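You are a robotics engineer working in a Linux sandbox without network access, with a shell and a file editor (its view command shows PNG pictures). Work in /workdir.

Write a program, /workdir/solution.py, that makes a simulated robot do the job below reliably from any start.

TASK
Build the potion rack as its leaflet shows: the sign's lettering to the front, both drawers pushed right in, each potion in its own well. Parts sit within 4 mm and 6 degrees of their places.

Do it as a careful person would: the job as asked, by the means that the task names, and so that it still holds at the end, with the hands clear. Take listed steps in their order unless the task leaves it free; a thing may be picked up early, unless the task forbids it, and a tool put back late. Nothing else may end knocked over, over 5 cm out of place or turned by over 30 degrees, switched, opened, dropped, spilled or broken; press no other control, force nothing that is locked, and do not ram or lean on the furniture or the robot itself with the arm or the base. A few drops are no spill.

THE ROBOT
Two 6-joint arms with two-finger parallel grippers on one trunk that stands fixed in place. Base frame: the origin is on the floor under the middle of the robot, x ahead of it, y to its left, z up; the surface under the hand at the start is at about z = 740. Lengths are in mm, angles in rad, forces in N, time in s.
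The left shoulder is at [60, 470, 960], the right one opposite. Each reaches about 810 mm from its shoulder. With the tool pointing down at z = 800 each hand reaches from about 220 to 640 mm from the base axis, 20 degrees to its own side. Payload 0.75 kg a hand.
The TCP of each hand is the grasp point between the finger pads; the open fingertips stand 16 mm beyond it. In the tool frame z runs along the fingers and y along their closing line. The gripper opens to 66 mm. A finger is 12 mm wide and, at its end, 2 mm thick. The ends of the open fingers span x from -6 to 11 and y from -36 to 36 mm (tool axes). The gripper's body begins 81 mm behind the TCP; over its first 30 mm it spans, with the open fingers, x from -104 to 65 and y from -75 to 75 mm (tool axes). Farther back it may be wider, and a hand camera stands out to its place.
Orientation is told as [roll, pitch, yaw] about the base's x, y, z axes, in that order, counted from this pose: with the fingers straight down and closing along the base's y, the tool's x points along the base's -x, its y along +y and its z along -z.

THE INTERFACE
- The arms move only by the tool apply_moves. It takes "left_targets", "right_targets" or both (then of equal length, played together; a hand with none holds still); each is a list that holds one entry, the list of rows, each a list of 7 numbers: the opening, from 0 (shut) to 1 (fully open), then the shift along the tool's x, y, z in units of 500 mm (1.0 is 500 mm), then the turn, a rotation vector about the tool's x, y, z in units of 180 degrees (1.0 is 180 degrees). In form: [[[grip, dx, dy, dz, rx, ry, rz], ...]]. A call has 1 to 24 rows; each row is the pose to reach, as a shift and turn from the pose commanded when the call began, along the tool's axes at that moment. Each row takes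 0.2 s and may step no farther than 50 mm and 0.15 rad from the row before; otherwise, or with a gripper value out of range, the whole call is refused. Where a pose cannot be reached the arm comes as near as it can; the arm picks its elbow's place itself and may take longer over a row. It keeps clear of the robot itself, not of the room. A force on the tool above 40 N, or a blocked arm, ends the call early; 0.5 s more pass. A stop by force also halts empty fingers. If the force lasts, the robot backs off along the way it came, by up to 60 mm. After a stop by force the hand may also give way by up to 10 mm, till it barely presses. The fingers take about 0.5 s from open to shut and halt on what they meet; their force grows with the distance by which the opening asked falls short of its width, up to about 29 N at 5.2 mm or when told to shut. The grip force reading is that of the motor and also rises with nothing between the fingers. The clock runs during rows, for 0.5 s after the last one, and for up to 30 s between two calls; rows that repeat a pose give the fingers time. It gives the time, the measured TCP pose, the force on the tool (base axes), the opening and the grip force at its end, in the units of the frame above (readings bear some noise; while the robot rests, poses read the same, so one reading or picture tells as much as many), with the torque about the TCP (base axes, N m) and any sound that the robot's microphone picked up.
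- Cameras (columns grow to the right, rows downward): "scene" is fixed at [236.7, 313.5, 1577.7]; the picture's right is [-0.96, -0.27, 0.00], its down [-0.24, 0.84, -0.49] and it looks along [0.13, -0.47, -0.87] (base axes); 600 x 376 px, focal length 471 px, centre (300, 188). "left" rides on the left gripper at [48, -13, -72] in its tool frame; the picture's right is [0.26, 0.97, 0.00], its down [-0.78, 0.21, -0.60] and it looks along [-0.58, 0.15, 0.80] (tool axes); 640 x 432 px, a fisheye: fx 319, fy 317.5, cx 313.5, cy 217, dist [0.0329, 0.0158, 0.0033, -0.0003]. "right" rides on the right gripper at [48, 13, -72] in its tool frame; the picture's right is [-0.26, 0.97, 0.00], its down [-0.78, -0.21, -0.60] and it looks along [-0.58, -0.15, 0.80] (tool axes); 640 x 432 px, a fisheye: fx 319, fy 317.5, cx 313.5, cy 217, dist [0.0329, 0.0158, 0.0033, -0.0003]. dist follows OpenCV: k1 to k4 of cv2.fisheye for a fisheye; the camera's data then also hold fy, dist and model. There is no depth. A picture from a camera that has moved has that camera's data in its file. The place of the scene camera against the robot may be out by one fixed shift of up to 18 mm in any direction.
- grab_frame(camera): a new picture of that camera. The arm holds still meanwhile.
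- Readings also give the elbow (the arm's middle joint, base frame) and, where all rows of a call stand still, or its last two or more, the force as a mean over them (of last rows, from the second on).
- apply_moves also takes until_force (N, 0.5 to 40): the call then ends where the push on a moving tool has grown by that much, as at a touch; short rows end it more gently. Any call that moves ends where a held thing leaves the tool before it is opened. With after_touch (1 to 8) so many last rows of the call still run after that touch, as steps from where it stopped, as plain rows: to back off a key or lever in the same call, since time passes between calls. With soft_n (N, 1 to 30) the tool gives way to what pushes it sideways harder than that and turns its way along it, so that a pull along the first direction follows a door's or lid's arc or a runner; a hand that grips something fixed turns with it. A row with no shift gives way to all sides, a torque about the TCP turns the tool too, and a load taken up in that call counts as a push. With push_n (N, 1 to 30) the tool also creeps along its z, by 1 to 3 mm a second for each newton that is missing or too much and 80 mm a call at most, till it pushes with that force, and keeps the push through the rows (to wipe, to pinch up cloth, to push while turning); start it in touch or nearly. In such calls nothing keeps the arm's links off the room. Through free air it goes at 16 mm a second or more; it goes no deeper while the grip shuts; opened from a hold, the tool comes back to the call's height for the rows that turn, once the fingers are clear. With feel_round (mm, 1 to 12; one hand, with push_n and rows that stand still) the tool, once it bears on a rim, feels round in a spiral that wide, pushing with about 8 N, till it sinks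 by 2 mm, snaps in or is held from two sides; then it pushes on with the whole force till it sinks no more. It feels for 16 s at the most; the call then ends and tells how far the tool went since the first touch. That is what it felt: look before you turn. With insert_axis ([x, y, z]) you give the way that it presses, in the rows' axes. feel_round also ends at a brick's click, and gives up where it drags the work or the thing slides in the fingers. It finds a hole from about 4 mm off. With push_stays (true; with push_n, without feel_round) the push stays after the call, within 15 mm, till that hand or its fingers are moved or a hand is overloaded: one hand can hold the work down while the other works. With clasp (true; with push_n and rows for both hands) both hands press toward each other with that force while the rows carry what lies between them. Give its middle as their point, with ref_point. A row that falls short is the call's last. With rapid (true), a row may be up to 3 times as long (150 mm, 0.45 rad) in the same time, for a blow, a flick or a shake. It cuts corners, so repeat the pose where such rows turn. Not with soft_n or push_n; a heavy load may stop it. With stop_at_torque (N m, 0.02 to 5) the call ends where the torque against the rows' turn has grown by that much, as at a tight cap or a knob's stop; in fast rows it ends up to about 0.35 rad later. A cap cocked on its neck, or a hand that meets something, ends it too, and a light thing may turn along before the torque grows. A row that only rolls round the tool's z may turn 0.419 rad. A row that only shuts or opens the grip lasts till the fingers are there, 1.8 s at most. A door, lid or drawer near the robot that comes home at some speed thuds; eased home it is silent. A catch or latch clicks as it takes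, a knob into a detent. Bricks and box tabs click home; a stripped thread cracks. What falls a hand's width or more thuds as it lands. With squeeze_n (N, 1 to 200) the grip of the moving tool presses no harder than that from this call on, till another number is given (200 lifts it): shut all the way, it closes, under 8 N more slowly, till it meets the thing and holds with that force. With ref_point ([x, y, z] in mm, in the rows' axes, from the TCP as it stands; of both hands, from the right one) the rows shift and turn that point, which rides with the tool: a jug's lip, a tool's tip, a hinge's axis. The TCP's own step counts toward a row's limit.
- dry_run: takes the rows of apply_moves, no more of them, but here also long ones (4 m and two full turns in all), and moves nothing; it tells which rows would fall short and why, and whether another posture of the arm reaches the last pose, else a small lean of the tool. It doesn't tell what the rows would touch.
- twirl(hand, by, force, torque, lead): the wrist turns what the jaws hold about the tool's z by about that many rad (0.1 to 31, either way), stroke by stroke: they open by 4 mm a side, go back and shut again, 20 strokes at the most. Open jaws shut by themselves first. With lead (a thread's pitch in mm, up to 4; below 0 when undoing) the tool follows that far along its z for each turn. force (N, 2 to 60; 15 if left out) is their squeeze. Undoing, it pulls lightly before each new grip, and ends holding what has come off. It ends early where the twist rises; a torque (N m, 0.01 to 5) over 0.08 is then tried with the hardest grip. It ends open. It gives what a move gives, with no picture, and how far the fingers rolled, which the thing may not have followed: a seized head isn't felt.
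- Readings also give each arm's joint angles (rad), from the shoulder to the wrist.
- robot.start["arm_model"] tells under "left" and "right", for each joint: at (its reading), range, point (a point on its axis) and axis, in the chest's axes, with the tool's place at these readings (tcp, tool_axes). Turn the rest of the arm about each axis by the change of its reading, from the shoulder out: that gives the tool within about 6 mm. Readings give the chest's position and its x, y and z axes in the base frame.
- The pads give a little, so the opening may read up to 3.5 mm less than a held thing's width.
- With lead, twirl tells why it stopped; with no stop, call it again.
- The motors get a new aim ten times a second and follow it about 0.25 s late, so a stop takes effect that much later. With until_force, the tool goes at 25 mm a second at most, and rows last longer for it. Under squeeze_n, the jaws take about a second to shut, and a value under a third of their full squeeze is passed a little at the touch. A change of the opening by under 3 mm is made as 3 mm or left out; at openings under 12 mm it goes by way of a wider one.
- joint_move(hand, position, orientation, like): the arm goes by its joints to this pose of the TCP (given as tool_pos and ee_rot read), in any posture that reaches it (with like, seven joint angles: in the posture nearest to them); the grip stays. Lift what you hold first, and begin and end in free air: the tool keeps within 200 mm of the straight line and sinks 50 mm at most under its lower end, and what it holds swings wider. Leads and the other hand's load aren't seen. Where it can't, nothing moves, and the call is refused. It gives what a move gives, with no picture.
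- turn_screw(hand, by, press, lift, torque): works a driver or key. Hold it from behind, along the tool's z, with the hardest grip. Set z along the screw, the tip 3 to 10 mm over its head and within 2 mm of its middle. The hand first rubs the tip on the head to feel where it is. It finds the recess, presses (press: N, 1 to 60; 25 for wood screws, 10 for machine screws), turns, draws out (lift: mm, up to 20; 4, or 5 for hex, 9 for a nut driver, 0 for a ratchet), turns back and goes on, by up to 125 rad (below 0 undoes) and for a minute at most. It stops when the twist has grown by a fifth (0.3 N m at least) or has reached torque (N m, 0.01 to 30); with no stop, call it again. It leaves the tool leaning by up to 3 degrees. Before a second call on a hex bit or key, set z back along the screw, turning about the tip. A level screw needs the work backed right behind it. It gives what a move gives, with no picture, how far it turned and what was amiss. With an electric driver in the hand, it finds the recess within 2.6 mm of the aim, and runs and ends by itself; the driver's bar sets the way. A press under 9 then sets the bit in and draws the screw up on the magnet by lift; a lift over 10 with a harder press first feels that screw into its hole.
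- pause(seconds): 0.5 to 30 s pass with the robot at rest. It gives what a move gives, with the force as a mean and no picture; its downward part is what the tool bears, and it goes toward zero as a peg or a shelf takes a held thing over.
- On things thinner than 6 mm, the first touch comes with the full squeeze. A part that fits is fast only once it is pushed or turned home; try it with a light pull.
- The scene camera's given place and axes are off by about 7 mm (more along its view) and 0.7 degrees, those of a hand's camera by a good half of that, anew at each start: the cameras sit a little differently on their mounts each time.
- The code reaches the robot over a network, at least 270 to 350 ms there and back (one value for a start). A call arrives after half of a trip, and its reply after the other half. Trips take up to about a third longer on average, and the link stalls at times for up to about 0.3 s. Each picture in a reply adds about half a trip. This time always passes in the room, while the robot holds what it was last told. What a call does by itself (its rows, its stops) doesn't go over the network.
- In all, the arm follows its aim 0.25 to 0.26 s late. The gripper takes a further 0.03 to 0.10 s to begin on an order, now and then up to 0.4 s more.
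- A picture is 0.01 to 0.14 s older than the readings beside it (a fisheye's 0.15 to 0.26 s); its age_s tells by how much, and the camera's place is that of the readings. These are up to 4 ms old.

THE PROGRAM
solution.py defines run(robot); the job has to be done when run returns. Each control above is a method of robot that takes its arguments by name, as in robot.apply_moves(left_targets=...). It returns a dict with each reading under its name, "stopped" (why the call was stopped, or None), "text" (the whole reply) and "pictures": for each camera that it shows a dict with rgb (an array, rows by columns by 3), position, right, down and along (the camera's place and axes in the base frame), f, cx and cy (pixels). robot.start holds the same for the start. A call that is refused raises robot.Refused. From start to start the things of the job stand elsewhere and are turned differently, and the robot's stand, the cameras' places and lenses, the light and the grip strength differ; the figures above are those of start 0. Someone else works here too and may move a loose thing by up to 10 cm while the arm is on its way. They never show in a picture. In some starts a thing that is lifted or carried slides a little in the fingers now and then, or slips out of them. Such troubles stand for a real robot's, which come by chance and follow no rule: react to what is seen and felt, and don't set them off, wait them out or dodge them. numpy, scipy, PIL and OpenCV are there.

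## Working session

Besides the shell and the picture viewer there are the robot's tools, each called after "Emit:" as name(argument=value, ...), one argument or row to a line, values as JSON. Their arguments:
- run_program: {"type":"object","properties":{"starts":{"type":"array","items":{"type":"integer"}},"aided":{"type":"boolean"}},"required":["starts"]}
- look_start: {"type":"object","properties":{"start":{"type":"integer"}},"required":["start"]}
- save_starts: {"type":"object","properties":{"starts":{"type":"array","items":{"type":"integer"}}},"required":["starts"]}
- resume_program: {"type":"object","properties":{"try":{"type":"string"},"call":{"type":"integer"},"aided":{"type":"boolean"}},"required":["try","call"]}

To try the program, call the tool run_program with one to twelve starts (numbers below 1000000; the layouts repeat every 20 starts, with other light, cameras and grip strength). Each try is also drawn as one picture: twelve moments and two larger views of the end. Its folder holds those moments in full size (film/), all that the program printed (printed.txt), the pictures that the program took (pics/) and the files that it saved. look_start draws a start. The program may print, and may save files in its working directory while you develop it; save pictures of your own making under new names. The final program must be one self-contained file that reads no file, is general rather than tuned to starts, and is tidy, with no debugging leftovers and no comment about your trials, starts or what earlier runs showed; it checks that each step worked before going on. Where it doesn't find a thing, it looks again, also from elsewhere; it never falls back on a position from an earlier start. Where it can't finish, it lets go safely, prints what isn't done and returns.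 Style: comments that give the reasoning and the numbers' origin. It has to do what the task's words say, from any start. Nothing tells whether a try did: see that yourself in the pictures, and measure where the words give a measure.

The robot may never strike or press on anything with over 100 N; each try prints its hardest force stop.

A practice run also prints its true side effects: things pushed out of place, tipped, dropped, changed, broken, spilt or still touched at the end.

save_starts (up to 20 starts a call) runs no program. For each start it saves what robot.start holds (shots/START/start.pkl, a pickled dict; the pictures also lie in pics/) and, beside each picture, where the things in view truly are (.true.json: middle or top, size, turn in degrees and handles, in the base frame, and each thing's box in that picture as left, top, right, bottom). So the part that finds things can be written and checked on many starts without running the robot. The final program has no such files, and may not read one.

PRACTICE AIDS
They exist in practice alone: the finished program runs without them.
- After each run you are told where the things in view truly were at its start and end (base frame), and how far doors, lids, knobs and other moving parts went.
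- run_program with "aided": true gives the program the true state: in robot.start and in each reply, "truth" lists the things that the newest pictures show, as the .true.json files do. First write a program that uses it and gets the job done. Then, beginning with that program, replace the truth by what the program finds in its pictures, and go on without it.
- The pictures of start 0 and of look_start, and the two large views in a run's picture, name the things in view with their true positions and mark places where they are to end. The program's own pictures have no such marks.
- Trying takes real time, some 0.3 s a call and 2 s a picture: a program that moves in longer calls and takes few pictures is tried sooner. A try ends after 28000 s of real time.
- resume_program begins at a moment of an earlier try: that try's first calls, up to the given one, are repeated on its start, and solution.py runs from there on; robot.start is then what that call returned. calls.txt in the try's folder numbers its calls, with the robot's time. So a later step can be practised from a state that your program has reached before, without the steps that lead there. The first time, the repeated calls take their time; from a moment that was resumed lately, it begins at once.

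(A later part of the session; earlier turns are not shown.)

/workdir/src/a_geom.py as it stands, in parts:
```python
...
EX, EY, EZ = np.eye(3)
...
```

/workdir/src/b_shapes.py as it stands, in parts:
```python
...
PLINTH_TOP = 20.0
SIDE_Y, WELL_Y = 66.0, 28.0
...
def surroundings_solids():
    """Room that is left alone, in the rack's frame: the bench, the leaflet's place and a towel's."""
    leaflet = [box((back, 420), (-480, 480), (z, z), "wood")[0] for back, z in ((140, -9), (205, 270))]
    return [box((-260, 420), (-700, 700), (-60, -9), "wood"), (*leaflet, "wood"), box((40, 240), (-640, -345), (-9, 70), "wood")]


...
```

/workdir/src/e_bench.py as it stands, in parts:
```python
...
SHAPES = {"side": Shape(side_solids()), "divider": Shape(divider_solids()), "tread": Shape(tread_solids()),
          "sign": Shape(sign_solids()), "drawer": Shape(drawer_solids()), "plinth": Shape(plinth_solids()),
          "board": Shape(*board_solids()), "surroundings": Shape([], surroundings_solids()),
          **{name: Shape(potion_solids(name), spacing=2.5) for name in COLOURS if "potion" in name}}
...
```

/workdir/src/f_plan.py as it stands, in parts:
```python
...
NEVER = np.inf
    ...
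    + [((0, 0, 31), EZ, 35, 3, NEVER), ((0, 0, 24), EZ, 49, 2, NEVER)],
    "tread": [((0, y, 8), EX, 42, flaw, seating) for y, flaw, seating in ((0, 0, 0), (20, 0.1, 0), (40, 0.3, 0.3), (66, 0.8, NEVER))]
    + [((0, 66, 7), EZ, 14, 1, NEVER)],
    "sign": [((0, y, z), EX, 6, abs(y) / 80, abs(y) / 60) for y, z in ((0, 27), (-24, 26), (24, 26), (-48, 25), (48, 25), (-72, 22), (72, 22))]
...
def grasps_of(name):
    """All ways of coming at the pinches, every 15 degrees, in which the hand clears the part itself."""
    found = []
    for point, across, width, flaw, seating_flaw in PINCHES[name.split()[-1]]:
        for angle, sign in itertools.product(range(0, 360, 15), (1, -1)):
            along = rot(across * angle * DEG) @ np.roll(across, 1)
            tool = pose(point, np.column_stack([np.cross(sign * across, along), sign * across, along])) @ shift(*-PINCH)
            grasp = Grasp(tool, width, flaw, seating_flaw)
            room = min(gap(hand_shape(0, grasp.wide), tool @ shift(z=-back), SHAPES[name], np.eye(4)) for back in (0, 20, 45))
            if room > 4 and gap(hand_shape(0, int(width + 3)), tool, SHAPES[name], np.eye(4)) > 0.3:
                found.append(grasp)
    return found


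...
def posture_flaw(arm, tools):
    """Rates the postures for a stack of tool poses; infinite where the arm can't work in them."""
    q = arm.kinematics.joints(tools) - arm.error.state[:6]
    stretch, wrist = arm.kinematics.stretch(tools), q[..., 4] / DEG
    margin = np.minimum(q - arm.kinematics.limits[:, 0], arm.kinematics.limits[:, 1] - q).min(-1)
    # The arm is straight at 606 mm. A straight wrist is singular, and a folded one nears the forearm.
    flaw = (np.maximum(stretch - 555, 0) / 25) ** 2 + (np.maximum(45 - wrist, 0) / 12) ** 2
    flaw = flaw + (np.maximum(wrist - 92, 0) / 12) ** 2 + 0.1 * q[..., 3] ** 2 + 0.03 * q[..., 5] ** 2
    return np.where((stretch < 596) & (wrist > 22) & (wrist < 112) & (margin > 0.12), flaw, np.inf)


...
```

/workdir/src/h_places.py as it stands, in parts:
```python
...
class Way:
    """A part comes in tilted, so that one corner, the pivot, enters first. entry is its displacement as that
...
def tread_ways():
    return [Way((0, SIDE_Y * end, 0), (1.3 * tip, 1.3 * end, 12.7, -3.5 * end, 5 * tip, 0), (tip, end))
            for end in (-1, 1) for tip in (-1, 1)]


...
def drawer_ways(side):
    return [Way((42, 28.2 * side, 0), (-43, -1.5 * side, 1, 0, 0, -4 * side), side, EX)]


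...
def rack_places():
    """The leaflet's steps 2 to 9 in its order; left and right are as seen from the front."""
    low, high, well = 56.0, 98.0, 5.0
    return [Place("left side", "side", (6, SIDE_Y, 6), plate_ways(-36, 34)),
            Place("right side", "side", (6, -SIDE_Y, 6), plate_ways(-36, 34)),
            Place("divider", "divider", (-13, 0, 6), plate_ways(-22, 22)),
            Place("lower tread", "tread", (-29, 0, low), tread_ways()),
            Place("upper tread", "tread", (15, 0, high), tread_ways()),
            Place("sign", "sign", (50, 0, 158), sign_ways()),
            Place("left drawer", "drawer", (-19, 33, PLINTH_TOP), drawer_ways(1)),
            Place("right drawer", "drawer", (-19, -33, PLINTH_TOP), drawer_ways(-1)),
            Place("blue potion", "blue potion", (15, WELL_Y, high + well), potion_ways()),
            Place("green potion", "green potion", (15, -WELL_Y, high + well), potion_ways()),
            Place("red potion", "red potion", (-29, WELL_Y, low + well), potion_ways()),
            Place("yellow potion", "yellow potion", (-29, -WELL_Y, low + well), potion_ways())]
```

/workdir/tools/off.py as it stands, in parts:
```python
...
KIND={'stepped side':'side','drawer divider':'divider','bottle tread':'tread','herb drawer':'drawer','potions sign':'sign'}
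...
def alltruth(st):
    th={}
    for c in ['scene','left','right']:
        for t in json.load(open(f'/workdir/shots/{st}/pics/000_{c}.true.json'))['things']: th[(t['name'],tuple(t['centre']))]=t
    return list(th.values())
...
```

```bash
cd /workdir && cat exp/dev.py exp/side1.py tools/off.py tmp/plan.py tools/build.py tools/dv.py tools/mont.py tools/truth.py; ls runs shots/7 shots/7/pics; cat shots/7/pics/000_scene.true.json | head -80
```

```text
import pickle, time
np.set_printoptions(precision=1,suppress=True,linewidth=200)
def P(x,y,z,r=0,p=0,w=0): return shift(x,y,z)@turn(EZ,w)@turn(EY,p)@turn(EX,r)@pose(axes=FINGERS_DOWN)
def tw(T): t=to_twist(T);return np.r_[t[:3],t[3:]/DEG]
def overlay(view,edges,scale=1.5):
    im=cv2.resize(np.clip(view.rgb[...,::-1],0,255).astype('u1'),None,fx=scale,fy=scale,interpolation=cv2.INTER_CUBIC)
    if edges is not None and len(edges.owner):
        off=edges.offsets();pl,w,_=edges.match(off,0.8)
        for p,ww in zip(edges.pixels+off[:,None]*edges.across,w):
            cv2.circle(im,tuple(((p+.5)*scale*16-8).astype(int)),16,(255,255,0) if ww>0.45 else (255,0,255),-1,cv2.LINE_AA,4)
    return im[::-1,::-1].copy() if view.bend is not None else im
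NFIT=[0];SIGHTS=[]
_keep=Bench.keep
def keep(self,fit):
    NFIT[0]+=1
    for e in fit.edges:
        cv2.imwrite(f'fit{NFIT[0]:03d}_{e.view.camera.name.split()[0]}.jpg',overlay(e.view,e))
    for arm in self.arms:
        if arm.hand in fit.unknowns: SIGHTS.append((arm.name,arm.q,arm.hand.local.copy(),fit.doubt_of(arm.hand),arm.error.true_pose(arm.q),arm.hand.doubt))
    pickle.dump(SIGHTS,open('sights.pkl','wb'))
    _keep(self,fit)
Bench.keep=keep
KIND={'stepped side':'side','drawer divider':'divider','bottle tread':'tread','herb drawer':'drawer','potions sign':'sign'}
def truthpose(t): return shift(t['centre'][0],t['centre'][1],t['foot_top_z'][0])@turn(EZ,t['yaw']+90)
def from_truth(robot):
    b=Bench(robot)
    for t in robot.start['truth']:
        n=KIND.get(t['name'],t['name'])
        if n=='potion rack plinth': b.plinth.local=truthpose(t)
        elif n in SHAPES:
            p=Body(n,truthpose(t),SHAPES[n],None,spread([.7,.7,.1],[.3,.3,.7]));p.drift=spread([.2,.2,0],[.1,.1,.2]);b.parts.append(p)
    for a in b.arms:
        b.calibrate_camera(a,robot.start['pictures'][a.name])
        f=b.fit([b.view(a,robot.start['pictures'][a.name])]);b.keep(f);print(a.name,f.support(*b.things),tw(inv(a.read)@a.hand.pose))
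    for a in b.arms: a.resync()
    return b
def glide(arm,T):
    q0,q1=arm.q,arm.error.joints_for(T);n=int(np.abs(q1-q0).max()/0.07)+1
    arm.play([q0+(q1-q0)*(k+1)/n for k in range(n)],rest=2)
def run(robot):
    b=from_truth(robot);L,R=b.arms
    glide(R,P(300,-330,1030))
    side=min((p for p in b.parts if p.name=='side'),key=lambda p:p.pose[0,3])
    G=shift(-22,0,36)@turn(EY,-25)@turn(EZ,180)@pose(axes=FINGERS_DOWN)@shift(-4.4,0,-10)
    print('q',L.error.joints_for(side.pose@G))
    L.opening=30
    glide(L,shift(z=130)@side.pose@G)
    L.move(side.pose@G@shift(z=-70));f=b.look(L);print(f.support(side),tw(side.pose))
    L.move(side.pose@G@shift(z=-35));f=b.look(L);print(f.support(side),tw(side.pose))
    L.move(side.pose@G,8);L.settle(side.pose@G);f=b.look(L);print('pre',tw(inv(side.pose@G)@L.hand.pose))
    L.grip(0);print('w',L.width)
    L.move(shift(z=40)@L.hand.pose,8)
    side.local,side.parent,side.doubt=inv(G),L.hand,spread([2,1,2],[2,3,2]);side.drift=spread([1,.3,1],[1,2,.5])
    f=b.look(L);print('hold',f.support(side),tw(G@side.local),np.sqrt(np.diag(f.doubt_of(side)))*[1,1,1,57,57,57])
    L.move(shift(z=70)@L.hand.pose)
    goal=b.plinth.pose@shift(6,66,6)
    def at(dx,dy,dz,pitch,roll=0,yaw=0,v=(-36,0,0)):
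        return goal@shift(dx,dy,dz+14)@shift(*v)@turn(EZ,yaw)@turn(EY,-pitch)@turn(EX,roll)@shift(*-np.array(v))
    def rep(tag,look=True):
        if look: f=b.look(L)
        S=inv(goal)@side.pose
        print(tag,'vertex',apply(S,(-36,0,0))-(-36,0,14),'rot',tw(S)[3:],'hold',tw(G@side.local),'F',L.force,'w',L.width,f.support(side) if look else '')
    glide(L,shift(z=90)@at(0,14,0,8)@inv(side.local))
    L.move(at(0,14,25,8)@inv(side.local));rep('hover')
    L.move(at(0,14,5,8)@inv(side.local),8);rep('hover')
    T=at(0,14,0,8)@inv(side.local)
    for F in (0,1,2,4,6,9,12,16):
        L.play([L.error.joints_for(T)]*2,force=-EZ*F);rep(f'F{F}')
    L.move(at(0,14,20,8)@inv(side.local),8);rep('up')
    for F in (2,4):
        L.move(at(8,5,15,8)@inv(side.local),8);rep('hover')
        L.move(at(8,5,3,8)@inv(side.local),4);rep('hover')
        H=inv(side.local)
        for y in (5,4,3,2,1,0,-1,-2,-3,-4,-6,-8):
            L.play([L.error.joints_for(at(8,y,0,8)@H)]*2,force=-EZ*F);rep(f'F{F} y{y}',y in(5,0,-4,-8))
        L.move(shift(z=25)@L.hand.pose,8);rep('up')
import sys; sys.path.insert(0,'/workdir/src')
import glob,importlib,os
mod=os.path.basename(sorted(glob.glob('/workdir/src/[a-y]_*.py'))[-1])[:-3]
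exec(f'from {mod} import *')
import pickle,json,time
np.set_printoptions(precision=1,suppress=True,linewidth=200)
KIND={'stepped side':'side','drawer divider':'divider','bottle tread':'tread','herb drawer':'drawer','potions sign':'sign'}
def truthpose(t): return shift(t['centre'][0],t['centre'][1],t['foot_top_z'][0])@turn(EZ,t['yaw']+90)
def tw(T): t=to_twist(T);return np.r_[t[:3],t[3:]/DEG]
def alltruth(st):
    th={}
    for c in ['scene','left','right']:
        for t in json.load(open(f'/workdir/shots/{st}/pics/000_{c}.true.json'))['things']: th[(t['name'],tuple(t['centre']))]=t
    return list(th.values())
class Fake:
    def __init__(s,st): s.start=pickle.load(open(f'/workdir/shots/{st}/start.pkl','rb'))
def offline(st):
    b=Bench(Fake(st));T=alltruth(st)
    for t in T:
        n=KIND.get(t['name'],t['name'])
        if n=='potion rack plinth': b.plinth.local=truthpose(t)
        elif n in SHAPES: b.parts.append(Body(n,truthpose(t),SHAPES[n]))
    if not any(p.name=='divider' for p in b.parts): b.parts.append(Body('divider',b.plinth.pose@shift(60,148,0),SHAPES['divider']))
    return b
from off import *
def desc(h,where=None):
    g=h.grasp;s=f"{h.arm.name[0].upper()} {h.flaw:.1f} p{g.pinch.round()}"
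    if where is not None:
        T=where@h.twin@g.tool;s+=f" z{(T[:3,2]*10).round()} cam{(T[:3,0]*10).round()} str{h.arm.kinematics.stretch(T):.0f}"
    return s.replace('. ',' ').replace('.]',']').replace('  ',' ')
for st in map(int,sys.argv[1:]):
    b=offline(st);print('--- start',st,b.plinth.pose[:2,3]);left=list(b.parts)
    for pl in rack_places():
        pl.pose=b.plinth.pose@pl.local;t=time.time()
        c=[p for p in left if p.name==pl.name]
        rs=[(plan_route(b,p,pl),p) for p in c];rs=[x for x in rs if x[0]]
        if not rs: print(pl.title,'NO ROUTE');p=c[0]
        else:
            r,p=min(rs,key=lambda x:x[0].flaw)
            s=f"{pl.title:13s} {r.flaw:5.1f} {time.time()-t:4.1f}s {desc(r.first,p.pose)}"
            if r.seat: s+=' -> '+desc(r.seat,pl.pose)
            elif r.taker: s+=' HANDOVER '+desc(seatings(b,p,pl,[(r.taker.arm,r.taker.grasp)])[0],pl.pose)
            else:
                p.local=r.spot;r2=plan_route(b,p,pl);s+=f' SPOT {r.spot[:2,3].round()} '+(desc(r2.seat,pl.pose) if r2.seat else '???')
            print(s,flush=True)
        left.remove(p);p.local=pl.pose
import sys,glob,re,os
os.chdir('/workdir')
files=sorted(glob.glob('src/[a-y]_*.py'))
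out=''
for f in files:
    t=open(f).read()
    t=re.sub(r'^from [a-y]_\w+ import \*\n+','',t,flags=re.M)
    out+=('\n\n' if out else '')+t
for name in sys.argv[1:]:
    out+='\n\n'+re.sub(r'^from [a-y]_\w+ import \*\n+','',open(f'exp/{name}.py').read(),flags=re.M)
open('solution.py','w').write(out)
compile(out,'solution.py','exec');print(len(out.splitlines()),'lines')
import sys; sys.path.insert(0,'/workdir/src')
from c_vision import *
import pickle,json,time
np.set_printoptions(precision=2,suppress=True,linewidth=170)
def draw(view,edges=None,scale=1.5,flip=True):
    im=cv2.resize(np.clip(view.rgb[...,::-1],0,255).astype('u1'),None,fx=scale,fy=scale,interpolation=cv2.INTER_CUBIC)
    if edges is not None and len(edges.owner):
        off=edges.offsets();pl,w,_=edges.match(off,0.8)
        for p,ww in zip(edges.pixels+off[:,None]*edges.across,w):
            cv2.circle(im,tuple(((p+.5)*scale*16-8).astype(int)),16,(255,255,0) if ww>0.45 else (255,0,255),-1,cv2.LINE_AA,4)
    return im[::-1,::-1].copy() if flip and view.bend is not None else im
def grid(ims,cols,path):
    ims=list(ims);H=max(i.shape[0] for i in ims);W=max(i.shape[1] for i in ims)
    ims=[np.pad(i,((0,H-i.shape[0]),(0,W-i.shape[1]),(0,0))) for i in ims]
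    while len(ims)%cols: ims.append(ims[0]*0)
    cv2.imwrite(path,np.vstack([np.hstack(ims[i:i+cols]) for i in range(0,len(ims),cols)]))
def camT(p): return pose(p['position'],squared_up(np.c_[p['right'],p['down'],p['along']]))
def mount(s):
    return pose([48.5,s*12.9,-72.1],squared_up(np.array([[-s*0.256,0.9667,-0.001],[-0.7757,-s*0.2058,-0.5966],[-0.5768,-s*0.153,0.8024]]).T))
SG={'left':-1,'right':1}
MAKE={'stepped side':side_solids,'drawer divider':divider_solids,'bottle tread':tread_solids,'herb drawer':drawer_solids,'potions sign':sign_solids,'potion rack plinth':plinth_solids}
for c in ('red','green','blue','yellow'): MAKE[c+' potion']=(lambda n:(lambda **k:potion_solids(n,**k)))(c+' potion')
def truthpose(t): return shift(t['centre'][0],t['centre'][1],t['foot_top_z'][0])@turn(EZ,t['yaw']+90)
import sys,cv2,numpy as np
# mont.py out cols scale rot files...
out,cols,scale,rot=sys.argv[1],int(sys.argv[2]),float(sys.argv[3]),int(sys.argv[4])
ims=[]
for f in sys.argv[5:]:
    im=cv2.imread(f)
    if rot and 'scene' not in f: im=im[::-1,::-1].copy()
    im=cv2.resize(im,None,fx=scale,fy=scale,interpolation=cv2.INTER_CUBIC if scale>1 else cv2.INTER_AREA)
    cv2.putText(im,f.split('/')[-1][:-4],(4,14),0,0.5,(0,255,255),1)
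    ims.append(im)
H=max(i.shape[0] for i in ims);W=max(i.shape[1] for i in ims)
ims=[np.pad(i,((0,H-i.shape[0]),(0,W-i.shape[1]),(0,0))) for i in ims]
while len(ims)%cols: ims.append(ims[0]*0)
cv2.imwrite(out,np.vstack([np.hstack(ims[i:i+cols]) for i in range(0,len(ims),cols)]))
import json,glob,pickle
for s in range(20):
    th={}
    for c in ['scene','left','right']:
        for t in json.load(open(f'shots/{s}/pics/000_{c}.true.json'))['things']:
            th[(t['name'],tuple(t['centre']))]=t
    print('---',s)
    print('; '.join(f"{k[0].replace('potion rack ','')} {int(k[1][0])},{int(k[1][1])},{int(t['foot_top_z'][0])} y{int(t['yaw'])}" for k,t in sorted(th.items())))
runs:
002_start1
003_start11
004_start11
005_start11
005_start5
006_start11
007_start11
008_start7
009_start7

shots/7:
pics
start.pkl

shots/7/pics:
000_left.json
000_left.png
000_left.true.json
000_right.json
000_right.png
000_right.true.json
000_scene.json
000_scene.png
000_scene.true.json
{"time_s": 0.0, "things": [{"name": "stepped side", "centre": [518.0, 276.0, 831.0], "size": [8.0, 112.0, 164.0], "yaw": 0.0, "tilt": 0, "foot_top_z": [749.0, 913.0], "box": [234, 100, 259, 167]}, {"name": "bottle tread", "centre": [378.0, 245.0, 756.0], "size": [166.0, 42.0, 14.0], "yaw": -90.0, "tilt": 0, "foot_top_z": [749.0, 763.0], "box": [191, 163, 225, 202]}, {"name": "herb drawer", "centre": [422.0, -151.0, 766.0], "size": [57.0, 85.0, 34.0], "yaw": -80.0, "tilt": 0, "foot_top_z": [749.0, 783.0], "box": [275, 247, 322, 292]}, {"name": "stepped side", "centre": [458.0, 264.0, 831.0], "size": [8.0, 112.0, 164.0], "yaw": -180.0, "tilt": 0, "foot_top_z": [749.0, 913.0], "box": [220, 120, 240, 176]}, {"name": "bottle tread", "centre": [300.0, 245.0, 756.0], "size": [166.0, 42.0, 14.0], "yaw": -90.0, "tilt":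 0, "foot_top_z": [749.0, 763.0], "box": [158, 169, 195, 212]}, {"name": "herb drawer", "centre": [422.0, -248.0, 766.0], "size": [57.0, 85.0, 34.0], "yaw": -105.0, "tilt": 0, "foot_top_z": [749.0, 783.0], "box": [300, 283, 352, 327]}, {"name": "drawer divider", "centre": [488.0, 168.0, 773.0], "size": [8.0, 70.0, 49.0], "yaw": -90.0, "tilt": 0, "foot_top_z": [749.0, 798.0], "box": [242, 164, 269, 185]}, {"name": "potions sign", "centre": [521.0, -202.0, 769.0], "size": [176.0, 6.0, 40.0], "yaw": -90.0, "tilt": 0, "foot_top_z": [749.0, 789.0], "box": [327, 236, 384, 302]}, {"name": "red potion", "centre": [328.0, -227.0, 774.0], "size": [22.0, 22.0, 50.0], "yaw": -90.0, "tilt": 0, "foot_top_z": [749.0, 799.0], "box": [265, 305, 278, 330]}, {"name": "yellow potion", "centre": [328.0, -115.0, 774.0], "size": [22.0, 22.0, 50.0], "yaw": -90.0, "tilt": 0, "foot_top_z": [749.0, 799.0], "box": [238, 263, 251, 287]}, {"name": "blue potion", "centre": [303.0, -283.0, 774.0], "size": [22.0, 22.0, 50.0], "yaw": -90.0, "tilt": 0, "foot_top_z": [749.0, 799.0], "box": [266, 337, 281, 363]}, {"name": "green potion", "centre": [303.0, -171.0, 774.0], "size": [22.0, 22.0, 50.0], "yaw": -90.0, "tilt": 0, "foot_top_z": [749.0, 799.0], "box": [238, 288, 252, 313]}, {"name": "potion rack plinth", "centre": [428.0, 20.0, 764.0], "size": [190.0, 160.0, 30.0], "yaw": -90.0, "tilt": 0, "foot_top_z": [749.0, 779.0], "box": [211, 186, 313, 263]}, {"name": "potion rack board", "centre": [403.0, 20.0, 750.0], "size": [660.0, 300.0, 21.0], "yaw": -90.0, "tilt": 0, "foot_top_z": [740.0, 761.0], "box": [147, 150, 402, 376]}, {"name": "potion rack leaflet", "centre": [687.0, -77.0, 873.0], "size": [420.0, 193.0, 265.0], "yaw": -84.0, "tilt": 0, "foot_top_z": [740.0, 1005.0], "box": [293, 74, 505, 288]}]}
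```

Emit:
look_start(
  start=7,
)

```text
time_s: 0.0
left_tool_pos: [368.1, 324.3, 1079.3]
left_ee_rot: [0.007, 0.009, -0.002]
left_wrist_force: [-0.5, -0.1, -0.2]
left_moment: [-0.01, -0.03, -0.02]
left_width: 66.0
left_finger_force: 0.1
left_joint angles: [0.443, -0.052, 0.0, 1.569, -0.002, 1.637, 0.44]
left_elbow: [99.1, 451.0, 1262.9]
right_tool_pos: [287.4, -36.6, 997.9]
right_ee_rot: [-0.012, 0.005, 0.002]
right_wrist_force: [-0.3, -0.9, -0.5]
right_moment: [0.01, -0.01, -0.01]
right_width: 66.0
right_finger_force: 0.1
right_joint angles: [1.087, 0.483, 0.0, 1.087, 0.0, 1.585, 1.086]
right_elbow: [149.0, -300.0, 1197.8]
chest position: [-0.1, -0.0, 960.0]
chest axes: [[1.0, 0.0, 0.0], [0.0, 1.0, 0.0], [0.0, 0.0, 1.0]]
pictures: runs/010_start7/pics/000_scene.png, runs/010_start7/pics/000_right.png, runs/010_start7/pics/000_left.png
```

View /workdir/runs/010_start7/pics/000_scene.png

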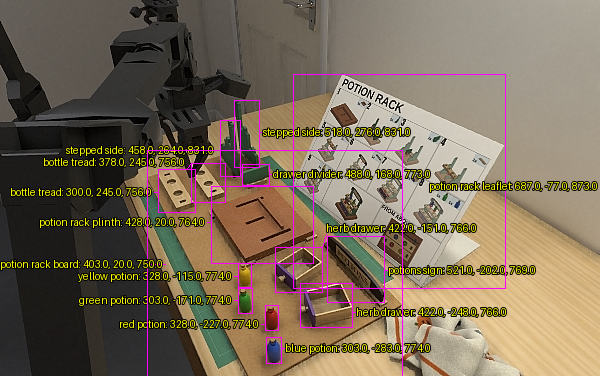

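```bash
cd /workdir && ./py tools/mont.py tmp/m.png 2 1.3 1 shots/7/pics/000_left.png shots/7/pics/000_right.png shots/7/pics/000_scene.png shots/18/pics/000_scene.png; grep -h leaflet -A0 shots/*/pics/000_scene.true.json | python3 -c "
import sys,json
for l in sys.stdin:
    T=json.loads(l)['things'];p=[t for t in T if 'plinth' in t['name']][0]
    for t in T:
        if not any(k in t['name'] for k in ('side','tread','drawer','sign','potion rack plinth','potion rack board',' potion')): print(t['name'],[round(a-b) for a,b in zip(t['centre'],p['centre'])],t['size'],t['yaw'])
"
```

```text
potion rack leaflet [272, 82, 109] [420.0, 193.0, 265.0] -90.0Traceback (most recent call last):
  File "<string>", line 4, in <module>
    T=json.loads(l)['things'];p=[t for t in T if 'plinth' in t['name']][0]
      ~~~~~~~~~~^^^
    return _default_decoder.decode(s)
           ~~~~~~~~~~~~~~~~~~~~~~~^^^
    obj, end = self.raw_decode(s, idx=_w(s, 0).end())
               ~~~~~~~~~~~~~~~^^^^^^^^^^^^^^^^^^^^^^^
    raise JSONDecodeError("Expecting value", s, err.value) from None
json.decoder.JSONDecodeError: Expecting value: line 1 column 1 (char 0)
```

View /workdir/tmp/m.png

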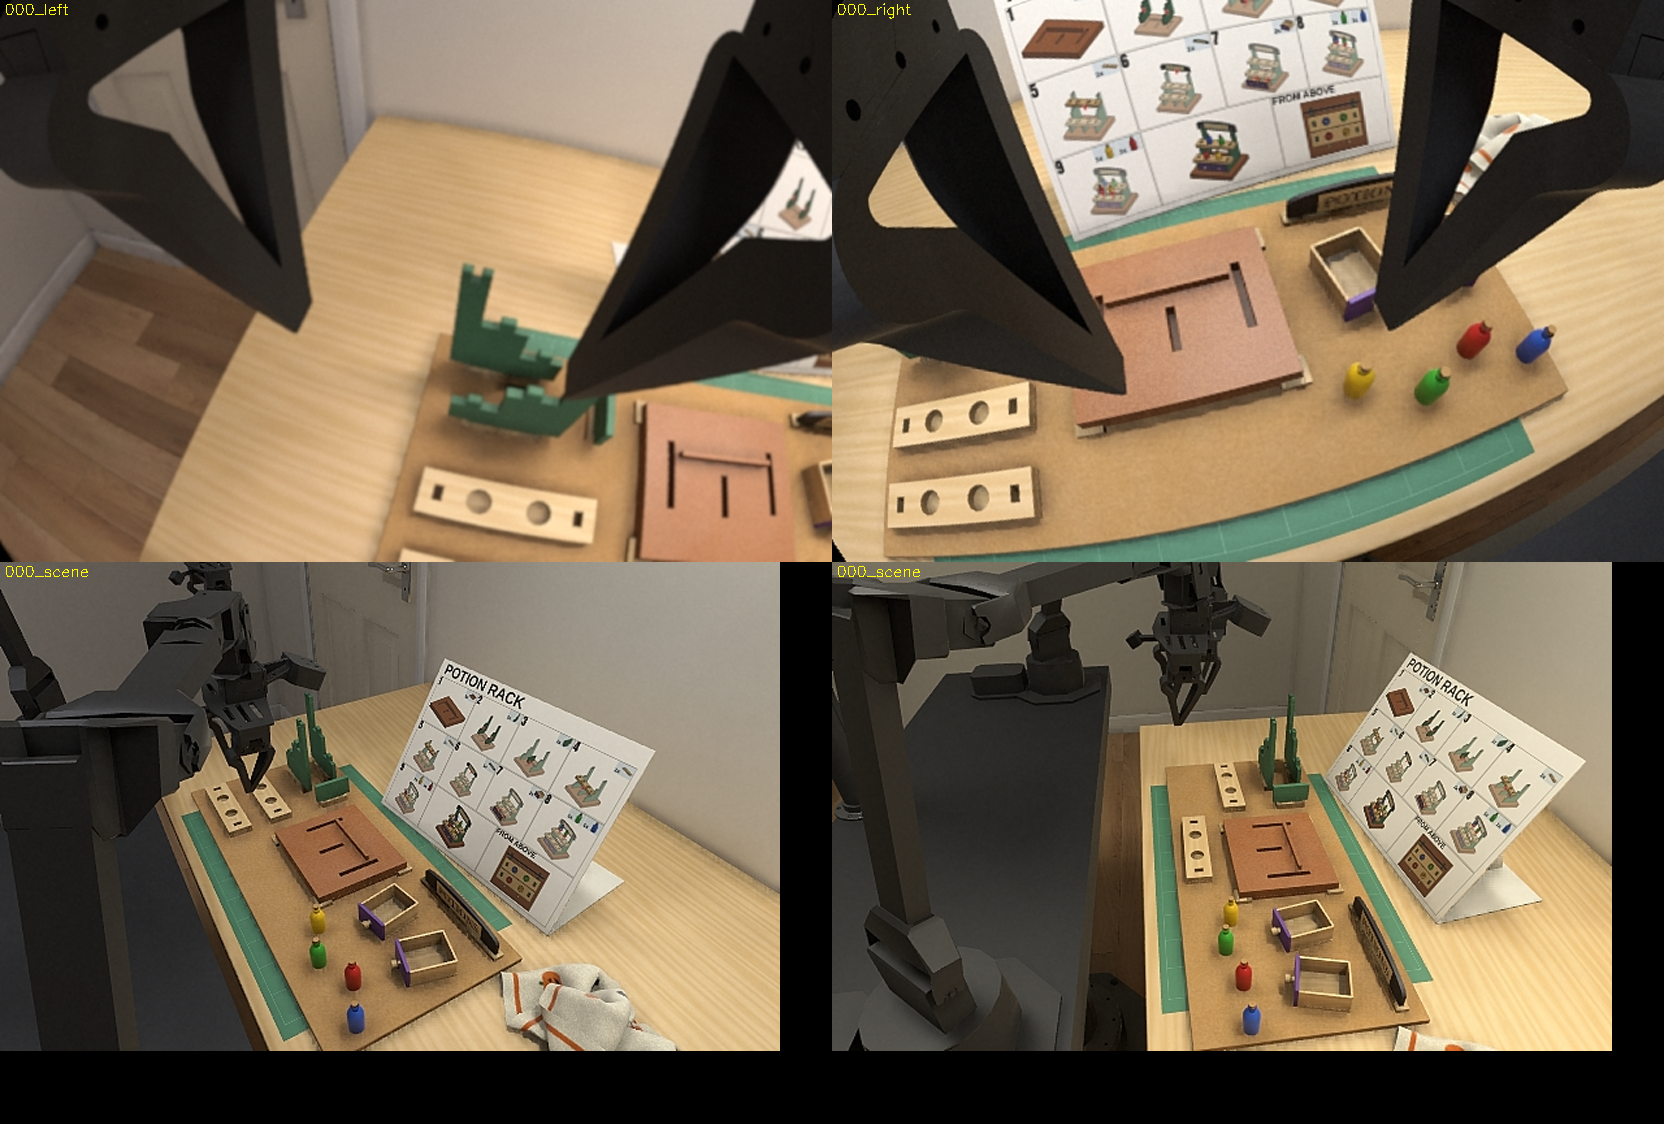

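```bash
cd /workdir && cat > tmp/leaf.py <<'E'
from off import *
for st in range(20):
    T=alltruth(st);p=[t for t in T if 'plinth' in t['name']][0]
    print(st,p['centre'][:2],[(t['name'],[round(a-b) for a,b in zip(t['centre'],p['centre'])],t['size'],t['yaw']) for t in T if t['name'] not in KIND and t['name'] not in SHAPES and 'plinth' not in t['name'] and 'board' not in t['name']])
E
./py tmp/leaf.py
```

```text
0 [428.0, -130.0] []
1 [478.0, -80.0] []
2 [478.0, -130.0] []
3 [478.0, 20.0] []
4 [478.0, 70.0] [('potion rack leaflet', [256, -84, 109], [420.0, 193.0, 265.0], -90.0)]
5 [478.0, 20.0] []
6 [528.0, 20.0] []
7 [428.0, 20.0] [('potion rack leaflet', [259, -97, 109], [420.0, 193.0, 265.0], -84.0)]
8 [478.0, -130.0] [('potion rack leaflet', [303, 8, 109], [420.0, 193.0, 265.0], -89.0)]
9 [478.0, 70.0] [('potion rack leaflet', [250, 66, 109], [420.0, 193.0, 265.0], -87.0)]
10 [478.0, -80.0] []
11 [428.0, -30.0] [('potion rack leaflet', [272, 82, 109], [420.0, 193.0, 265.0], -90.0)]
12 [428.0, -80.0] [('potion rack leaflet', [289, 108, 109], [420.0, 193.0, 265.0], -98.0)]
13 [428.0, 70.0] []
14 [478.0, -80.0] []
15 [428.0, -80.0] [('potion rack leaflet', [276, 109, 109], [420.0, 193.0, 265.0], -91.0)]
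16 [428.0, -30.0] [('potion rack leaflet', [276, -109, 109], [420.0, 193.0, 265.0], -92.0)]
17 [428.0, -30.0] [('potion rack leaflet', [295, 43, 109], [420.0, 193.0, 265.0], -84.0)]
18 [478.0, -130.0] []
19 [478.0, -80.0] []
```

```bash
cd /workdir && python3 - <<'E'
import re
p='src/b_shapes.py';t=open(p).read()
t=t.replace("((140, -9), (205, 270))","((140, -9), (280, 270))")
open(p,'w').write(t)
p='src/f_plan.py';t=open(p).read()
t=t.replace('''    "tread": [((0, y, 8), EX, 42, flaw, seating) for y, flaw, seating in ((0, 0, 0), (20, 0.1, 0), (40, 0.3, 0.3), (66, 0.8, NEVER))]
    + [((0, 66, 7), EZ, 14, 1, NEVER)],''','''    "tread": [((0, y, 8), EX, 42, y / 100, y / 25) for y in (0, 10, 20, 35)]
    + [((0, 66, 8), EX, 42, 0.8, NEVER), ((0, 76, 7), EZ, 14, 1, NEVER), ((-12, 0, 7), EZ, 14, 1, 3)],''')
t=t.replace("itertools.product(range(0, 360, 15), (1, -1))","itertools.product(np.arange(0, 360, 7.5 if name == 'tread' else 15), (1, -1))")
t=t.replace("stretch < 596","stretch < 598")
open(p,'w').write(t)
p='src/h_places.py';t=open(p).read()
t=t.replace('''    return [Way((0, SIDE_Y * end, 0), (1.3 * tip, 1.3 * end, 12.7, -3.5 * end, 5 * tip, 0), (tip, end))
            for end in (-1, 1) for tip in (-1, 1)]''','''    return [Way((0, 0, 0), (-2 * tip, 0, 12, 0, 5 * tip, 0), tip) for tip in (-1, 1)]''')
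t=t.replace("(-43, -1.5 * side, 1, 0, 0, -4 * side)","(-33, -1.5 * side, 1, 0, 0, -4 * side)")
t=t.replace("(-19, 33, PLINTH_TOP)","(-59, 33, PLINTH_TOP)").replace("(-19, -33, PLINTH_TOP)","(-59, -33, PLINTH_TOP)")
open(p,'w').write(t)
E
sed -i 's/left.remove(p);p.local=pl.pose/left.remove(p);p.local=pl.pose@shift(40*(pl.name=="drawer"))/' tmp/plan.py
(./py tmp/plan.py 7 6 > tmp/p1.txt &  ./py tmp/plan.py 2 4 > tmp/p2.txt; wait); cat tmp/p1.txt tmp/p2.txt
```

```text
--- start 7 [428.  20.]
left side       1.1  1.6s L 0.1 p[22 0 76] z[ 0 -3 -10] cam[-0 10 -3] str442 -> L 1.1 p[22 0 76] z[ 3  0 -10] cam[-10  0 -3] str522
right side      1.8  0.8s L 1.0 p[-22  0 38] z[ 0 5 -9] cam[-0 -9 -5] str558 -> L 0.7 p[-22  0 38] z[ 5 0 -9] cam[-9 0 -5] str574
divider         1.9  0.8s L 1.4 p[-24  0 34] z[ 7 0 -7] cam[-7 0 -7] str398 -> L 0.5 p[-24  0 34] z[ 7 0 -7] cam[-7 0 -7] str487
lower tread     2.6  3.3s L 1.4 p[ 0 20 8] z[ 0  0 -10] cam[ -0 -10 -0] str399 -> L 1.2 p[ 0 20 8] z[ 0 -0 -10] cam[ 0 10 -0] str555
upper tread     2.5  1.5s L 1.2 p[0 0 8] z[ 0  1 -10] cam[ 0 10 1] str352 -> L 1.2 p[0 0 8] z[ 0 -1 -10] cam[ 0 -10  1] str576
sign            2.8  1.0s R 1.3 p[ 0 24 26] z[ 0 7 -7] cam[ 0 -7 -7] str485 -> R 1.6 p[ 0 24 26] z[ 0 7 -7] cam[ 0 -7 -7] str571
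left drawer     2.4  0.8s R 1.4 p[-19  0 21] z[ 3  0 -10] cam[10 2 3] str418 -> R 1.0 p[-19  0 21] z[ 3  0 -10] cam[10 0 3] str573
right drawer    0.9  0.3s R 0.4 p[-19  0 21] z[ 0 -0 -10] cam[10 -3 0] str410 -> R 0.6 p[-19  0 21] z[ 0  0 -10] cam[10 0 0] str540
blue potion     2.2  2.6s R 0.0 p[ 0 0 21] z[-3 -4 -9] cam[-4 -7 5] str410 -> R 2.2 p[ 0 0 21] z[ 4 2 -9] cam[8 4 5] str554
green potion    2.4  3.3s R 0.3 p[ 0 0 21] z[ 4 -4 -9] cam[ 6 -6 5] str411 -> R 2.1 p[ 0 0 21] z[ 5 0 -9] cam[9 0 5] str545
red potion      2.3  4.9s R 0.0 p[ 0 0 21] z[-4 -2 -9] cam[-8 -4 5] str469 -> R 2.3 p[ 0 0 21] z[ 5 1 -9] cam[8 2 5] str545
yellow potion   2.0  5.0s R 0.0 p[ 0 0 21] z[ 1 -3 -10] cam[ 2 -9 3] str483 -> R 2.0 p[ 0 0 21] z[ 3  0 -10] cam[10 0 3] str545
--- start 6 [528.  20.]
left side       1.1  1.6s L 0.7 p[-22  0 38] z[ 0 -9 -5] cam[-0 5 -9] str502 -> L 0.5 p[-22  0 38] z[ 9 0 -5] cam[-5 0 -9] str474
right side      4.5  1.4s L 0.2 p[22 0 76] z[-0 -7 -7] cam[ 0 7 -7] str559 HANDOVER R 0.2 p[-22  0 38] z[ 5 0 -9] cam[9 0 5] str545
divider         1.2  0.7s L 0.9 p[-24  0 34] z[ 5 0 -9] cam[-9 0 -5] str503 -> L 0.3 p[-24  0 34] z[ 5 0 -9] cam[-9 0 -5] str558
lower tread NO ROUTE
upper tread NO ROUTE
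sign            8.2  0.6s R 2.4 p[ 0 -48 25] z[ 0  3 -10] cam[ 0 10 3] str584 HANDOVER L 1.6 p[ 0 48 25] z[ 0 -9 -5] cam[ 0 5 -9] str569
left drawer    10.4  4.3s R 1.9 p[ 6 -27 23] z[ -3  1 -10] cam[-9 2 3] str548 HANDOVER L 2.0 p[-19  0 21] z[10 0 -3] cam[ -3  0 -10] str471
right drawer    1.0  0.5s R 0.2 p[-19  0 21] z[ 3  0 -10] cam[-10 -2 -3] str499 -> R 0.8 p[-19  0 21] z[ 3  0 -10] cam[-10  0 -3] str570
blue potion     3.2  2.9s R 0.5 p[ 0 0 21] z[-2 8 -5] cam[ 1 -5 -9] str417 -> R 2.8 p[ 0 0 21] z[ 8 2 -5] cam[-5 -1 -9] str564
green potion    2.7  3.2s R 0.6 p[ 0 0 21] z[ 9 0 -5] cam[-5 0 -9] str350 -> R 2.1 p[ 0 0 21] z[ 9 0 -5] cam[-5 0 -9] str553
red potion      2.4  3.5s R 0.1 p[ 0 0 21] z[-2 7 -7] cam[-2 7 7] str421 -> R 2.3 p[ 0 0 21] z[ 7 2 -7] cam[7 2 7] str561
yellow potion   2.4  3.5s R 0.1 p[ 0 0 21] z[ 3 -4 -9] cam[ 5 -7 5] str533 -> R 2.3 p[ 0 0 21] z[ 5 1 -9] cam[8 2 5] str549
--- start 2 [ 478. -130.]
left side       4.6  2.7s L 0.2 p[22 0 76] z[-0 -9 -5] cam[-0 -5 9] str527 HANDOVER R 0.2 p[-22  0 38] z[ 3  0 -10] cam[10 0 3] str533
right side      6.9  3.0s L 2.2 p[ 44  0 135] z[ 5 0 -9] cam[9 0 5] str534 HANDOVER R 0.7 p[-22  0 38] z[ 9 0 -5] cam[-5 0 -9] str357
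divider         5.0  0.8s L 0.2 p[-24  0 34] z[ 7 0 -7] cam[-7 0 -7] str548 HANDOVER R 0.5 p[-12  0 36] z[ 9 0 -5] cam[-5 0 -9] str405
lower tread     2.8  5.1s R 1.7 p[ 0 20 8] z[ -0  0 -10] cam[ 1 -10 -0] str571 -> R 1.1 p[ 0 20 8] z[ 0  0 -10] cam[ -0 -10 -0] str510
upper tread     6.1  4.0s L 1.0 p[0 0 8] z[ 0 -0 -10] cam[ 0 10 -0] str529 SPOT [338.  20.] R 0.0 p[0 0 8] z[ 0  1 -10] cam[ -0 -10 -1] str547
sign            1.6  1.5s R 0.3 p[ 0 0 27] z[ 0 5 -9] cam[ 0 -9 -5] str511 -> R 1.3 p[ 0 0 27] z[ 0 5 -9] cam[ 0 -9 -5] str549
left drawer     1.0  0.9s R 0.4 p[-19  0 21] z[ 0 -0 -10] cam[10 -3 0] str398 -> R 0.6 p[-19  0 21] z[ 0  0 -10] cam[10 0 0] str503
right drawer    1.1  0.3s R 0.5 p[-19  0 21] z[ 0  0 -10] cam[10 2 0] str423 -> R 0.6 p[-19  0 21] z[ 0  0 -10] cam[10 0 0] str457
blue potion     2.0  3.4s R 0.0 p[ 0 0 21] z[ -3  0 -10] cam[-10  0  3] str340 -> R 2.0 p[ 0 0 21] z[ 3  0 -10] cam[10 0 3] str537
green potion    2.2  3.4s R 0.2 p[ 0 0 21] z[-3 4 -9] cam[ 4 -7 -5] str349 -> R 2.0 p[ 0 0 21] z[ 5 -0 -9] cam[-9 0 -5] str466
red potion      2.2  4.0s R 0.2 p[ 0 0 21] z[-3 4 -9] cam[ 4 -7 -5] str369 -> R 2.0 p[ 0 0 21] z[ 5 -0 -9] cam[-9 0 -5] str470
yellow potion   2.9  3.5s R 0.2 p[ 0 0 21] z[ 2 -4 -9] cam[-4 8 -5] str397 -> R 2.7 p[ 0 0 21] z[ 5 -1 -9] cam[-8 2 -5] str450
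--- start 4 [478.  70.]
left side       1.2  1.7s L 0.1 p[22 0 76] z[ 0 -3 -10] cam[-0 10 -3] str471 -> L 1.1 p[22 0 76] z[ 3  0 -10] cam[-10  0 -3] str523
right side      1.7  1.2s L 0.5 p[-22  0 38] z[ 0  3 -10] cam[ 0 10 3] str556 -> L 1.2 p[-22  0 38] z[ 3  0 -10] cam[10 0 3] str580
divider         3.0  0.8s L 2.7 p[-24  0 34] z[ 5 0 -9] cam[-9 0 -5] str433 -> L 0.3 p[-24  0 34] z[ 5 0 -9] cam[-9 0 -5] str488
lower tread     2.4  4.2s L 1.3 p[ 0 20 8] z[ 0  0 -10] cam[ -0 -10 -0] str415 -> L 1.1 p[ 0 20 8] z[ 0 -0 -10] cam[ 0 10 -0] str551
upper tread     2.6  1.7s L 1.2 p[0 0 8] z[ 0  1 -10] cam[4 9 1] str370 -> L 1.4 p[0 0 8] z[ 0 -1 -10] cam[ 0 -10  1] str578
sign            5.8  0.9s R 0.3 p[ 0 0 27] z[ 0 5 -9] cam[ 0 -9 -5] str555 HANDOVER L 1.3 p[ 0 48 25] z[ 0 -9 -5] cam[ 0 5 -9] str505
left drawer     9.8  4.1s R 1.3 p[ 6 27 23] z[ -3  1 -10] cam[-9 2 3] str558 HANDOVER L 2.0 p[-19  0 21] z[10 0 -3] cam[ -3  0 -10] str407
right drawer    1.9  0.4s R 0.4 p[-19  0 21] z[ 3  0 -10] cam[10 2 3] str489 -> R 1.5 p[-19  0 21] z[ 3  0 -10] cam[10 0 3] str581
blue potion     3.7  3.3s R 0.1 p[ 0 0 21] z[-4 6 -7] cam[-4 6 7] str386 -> R 3.6 p[ 0 0 21] z[ 6 4 -7] cam[6 4 7] str580
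green potion    2.3  3.8s R 0.1 p[ 0 0 21] z[ 6 -4 -7] cam[ 6 -4 7] str450 -> R 2.2 p[ 0 0 21] z[ 7 2 -7] cam[7 2 7] str556
red potion      3.0  4.4s R 0.4 p[ 0 0 21] z[-2 8 -5] cam[ 1 -5 -9] str392 -> R 2.6 p[ 0 0 21] z[ 8 2 -5] cam[-5 -1 -9] str564
yellow potion   2.0  4.1s L 0.1 p[ 0 0 21] z[ 5 -2 -9] cam[-8 4 -5] str554 -> L 2.0 p[ 0 0 21] z[ 5 0 -9] cam[-9 0 -5] str519
```

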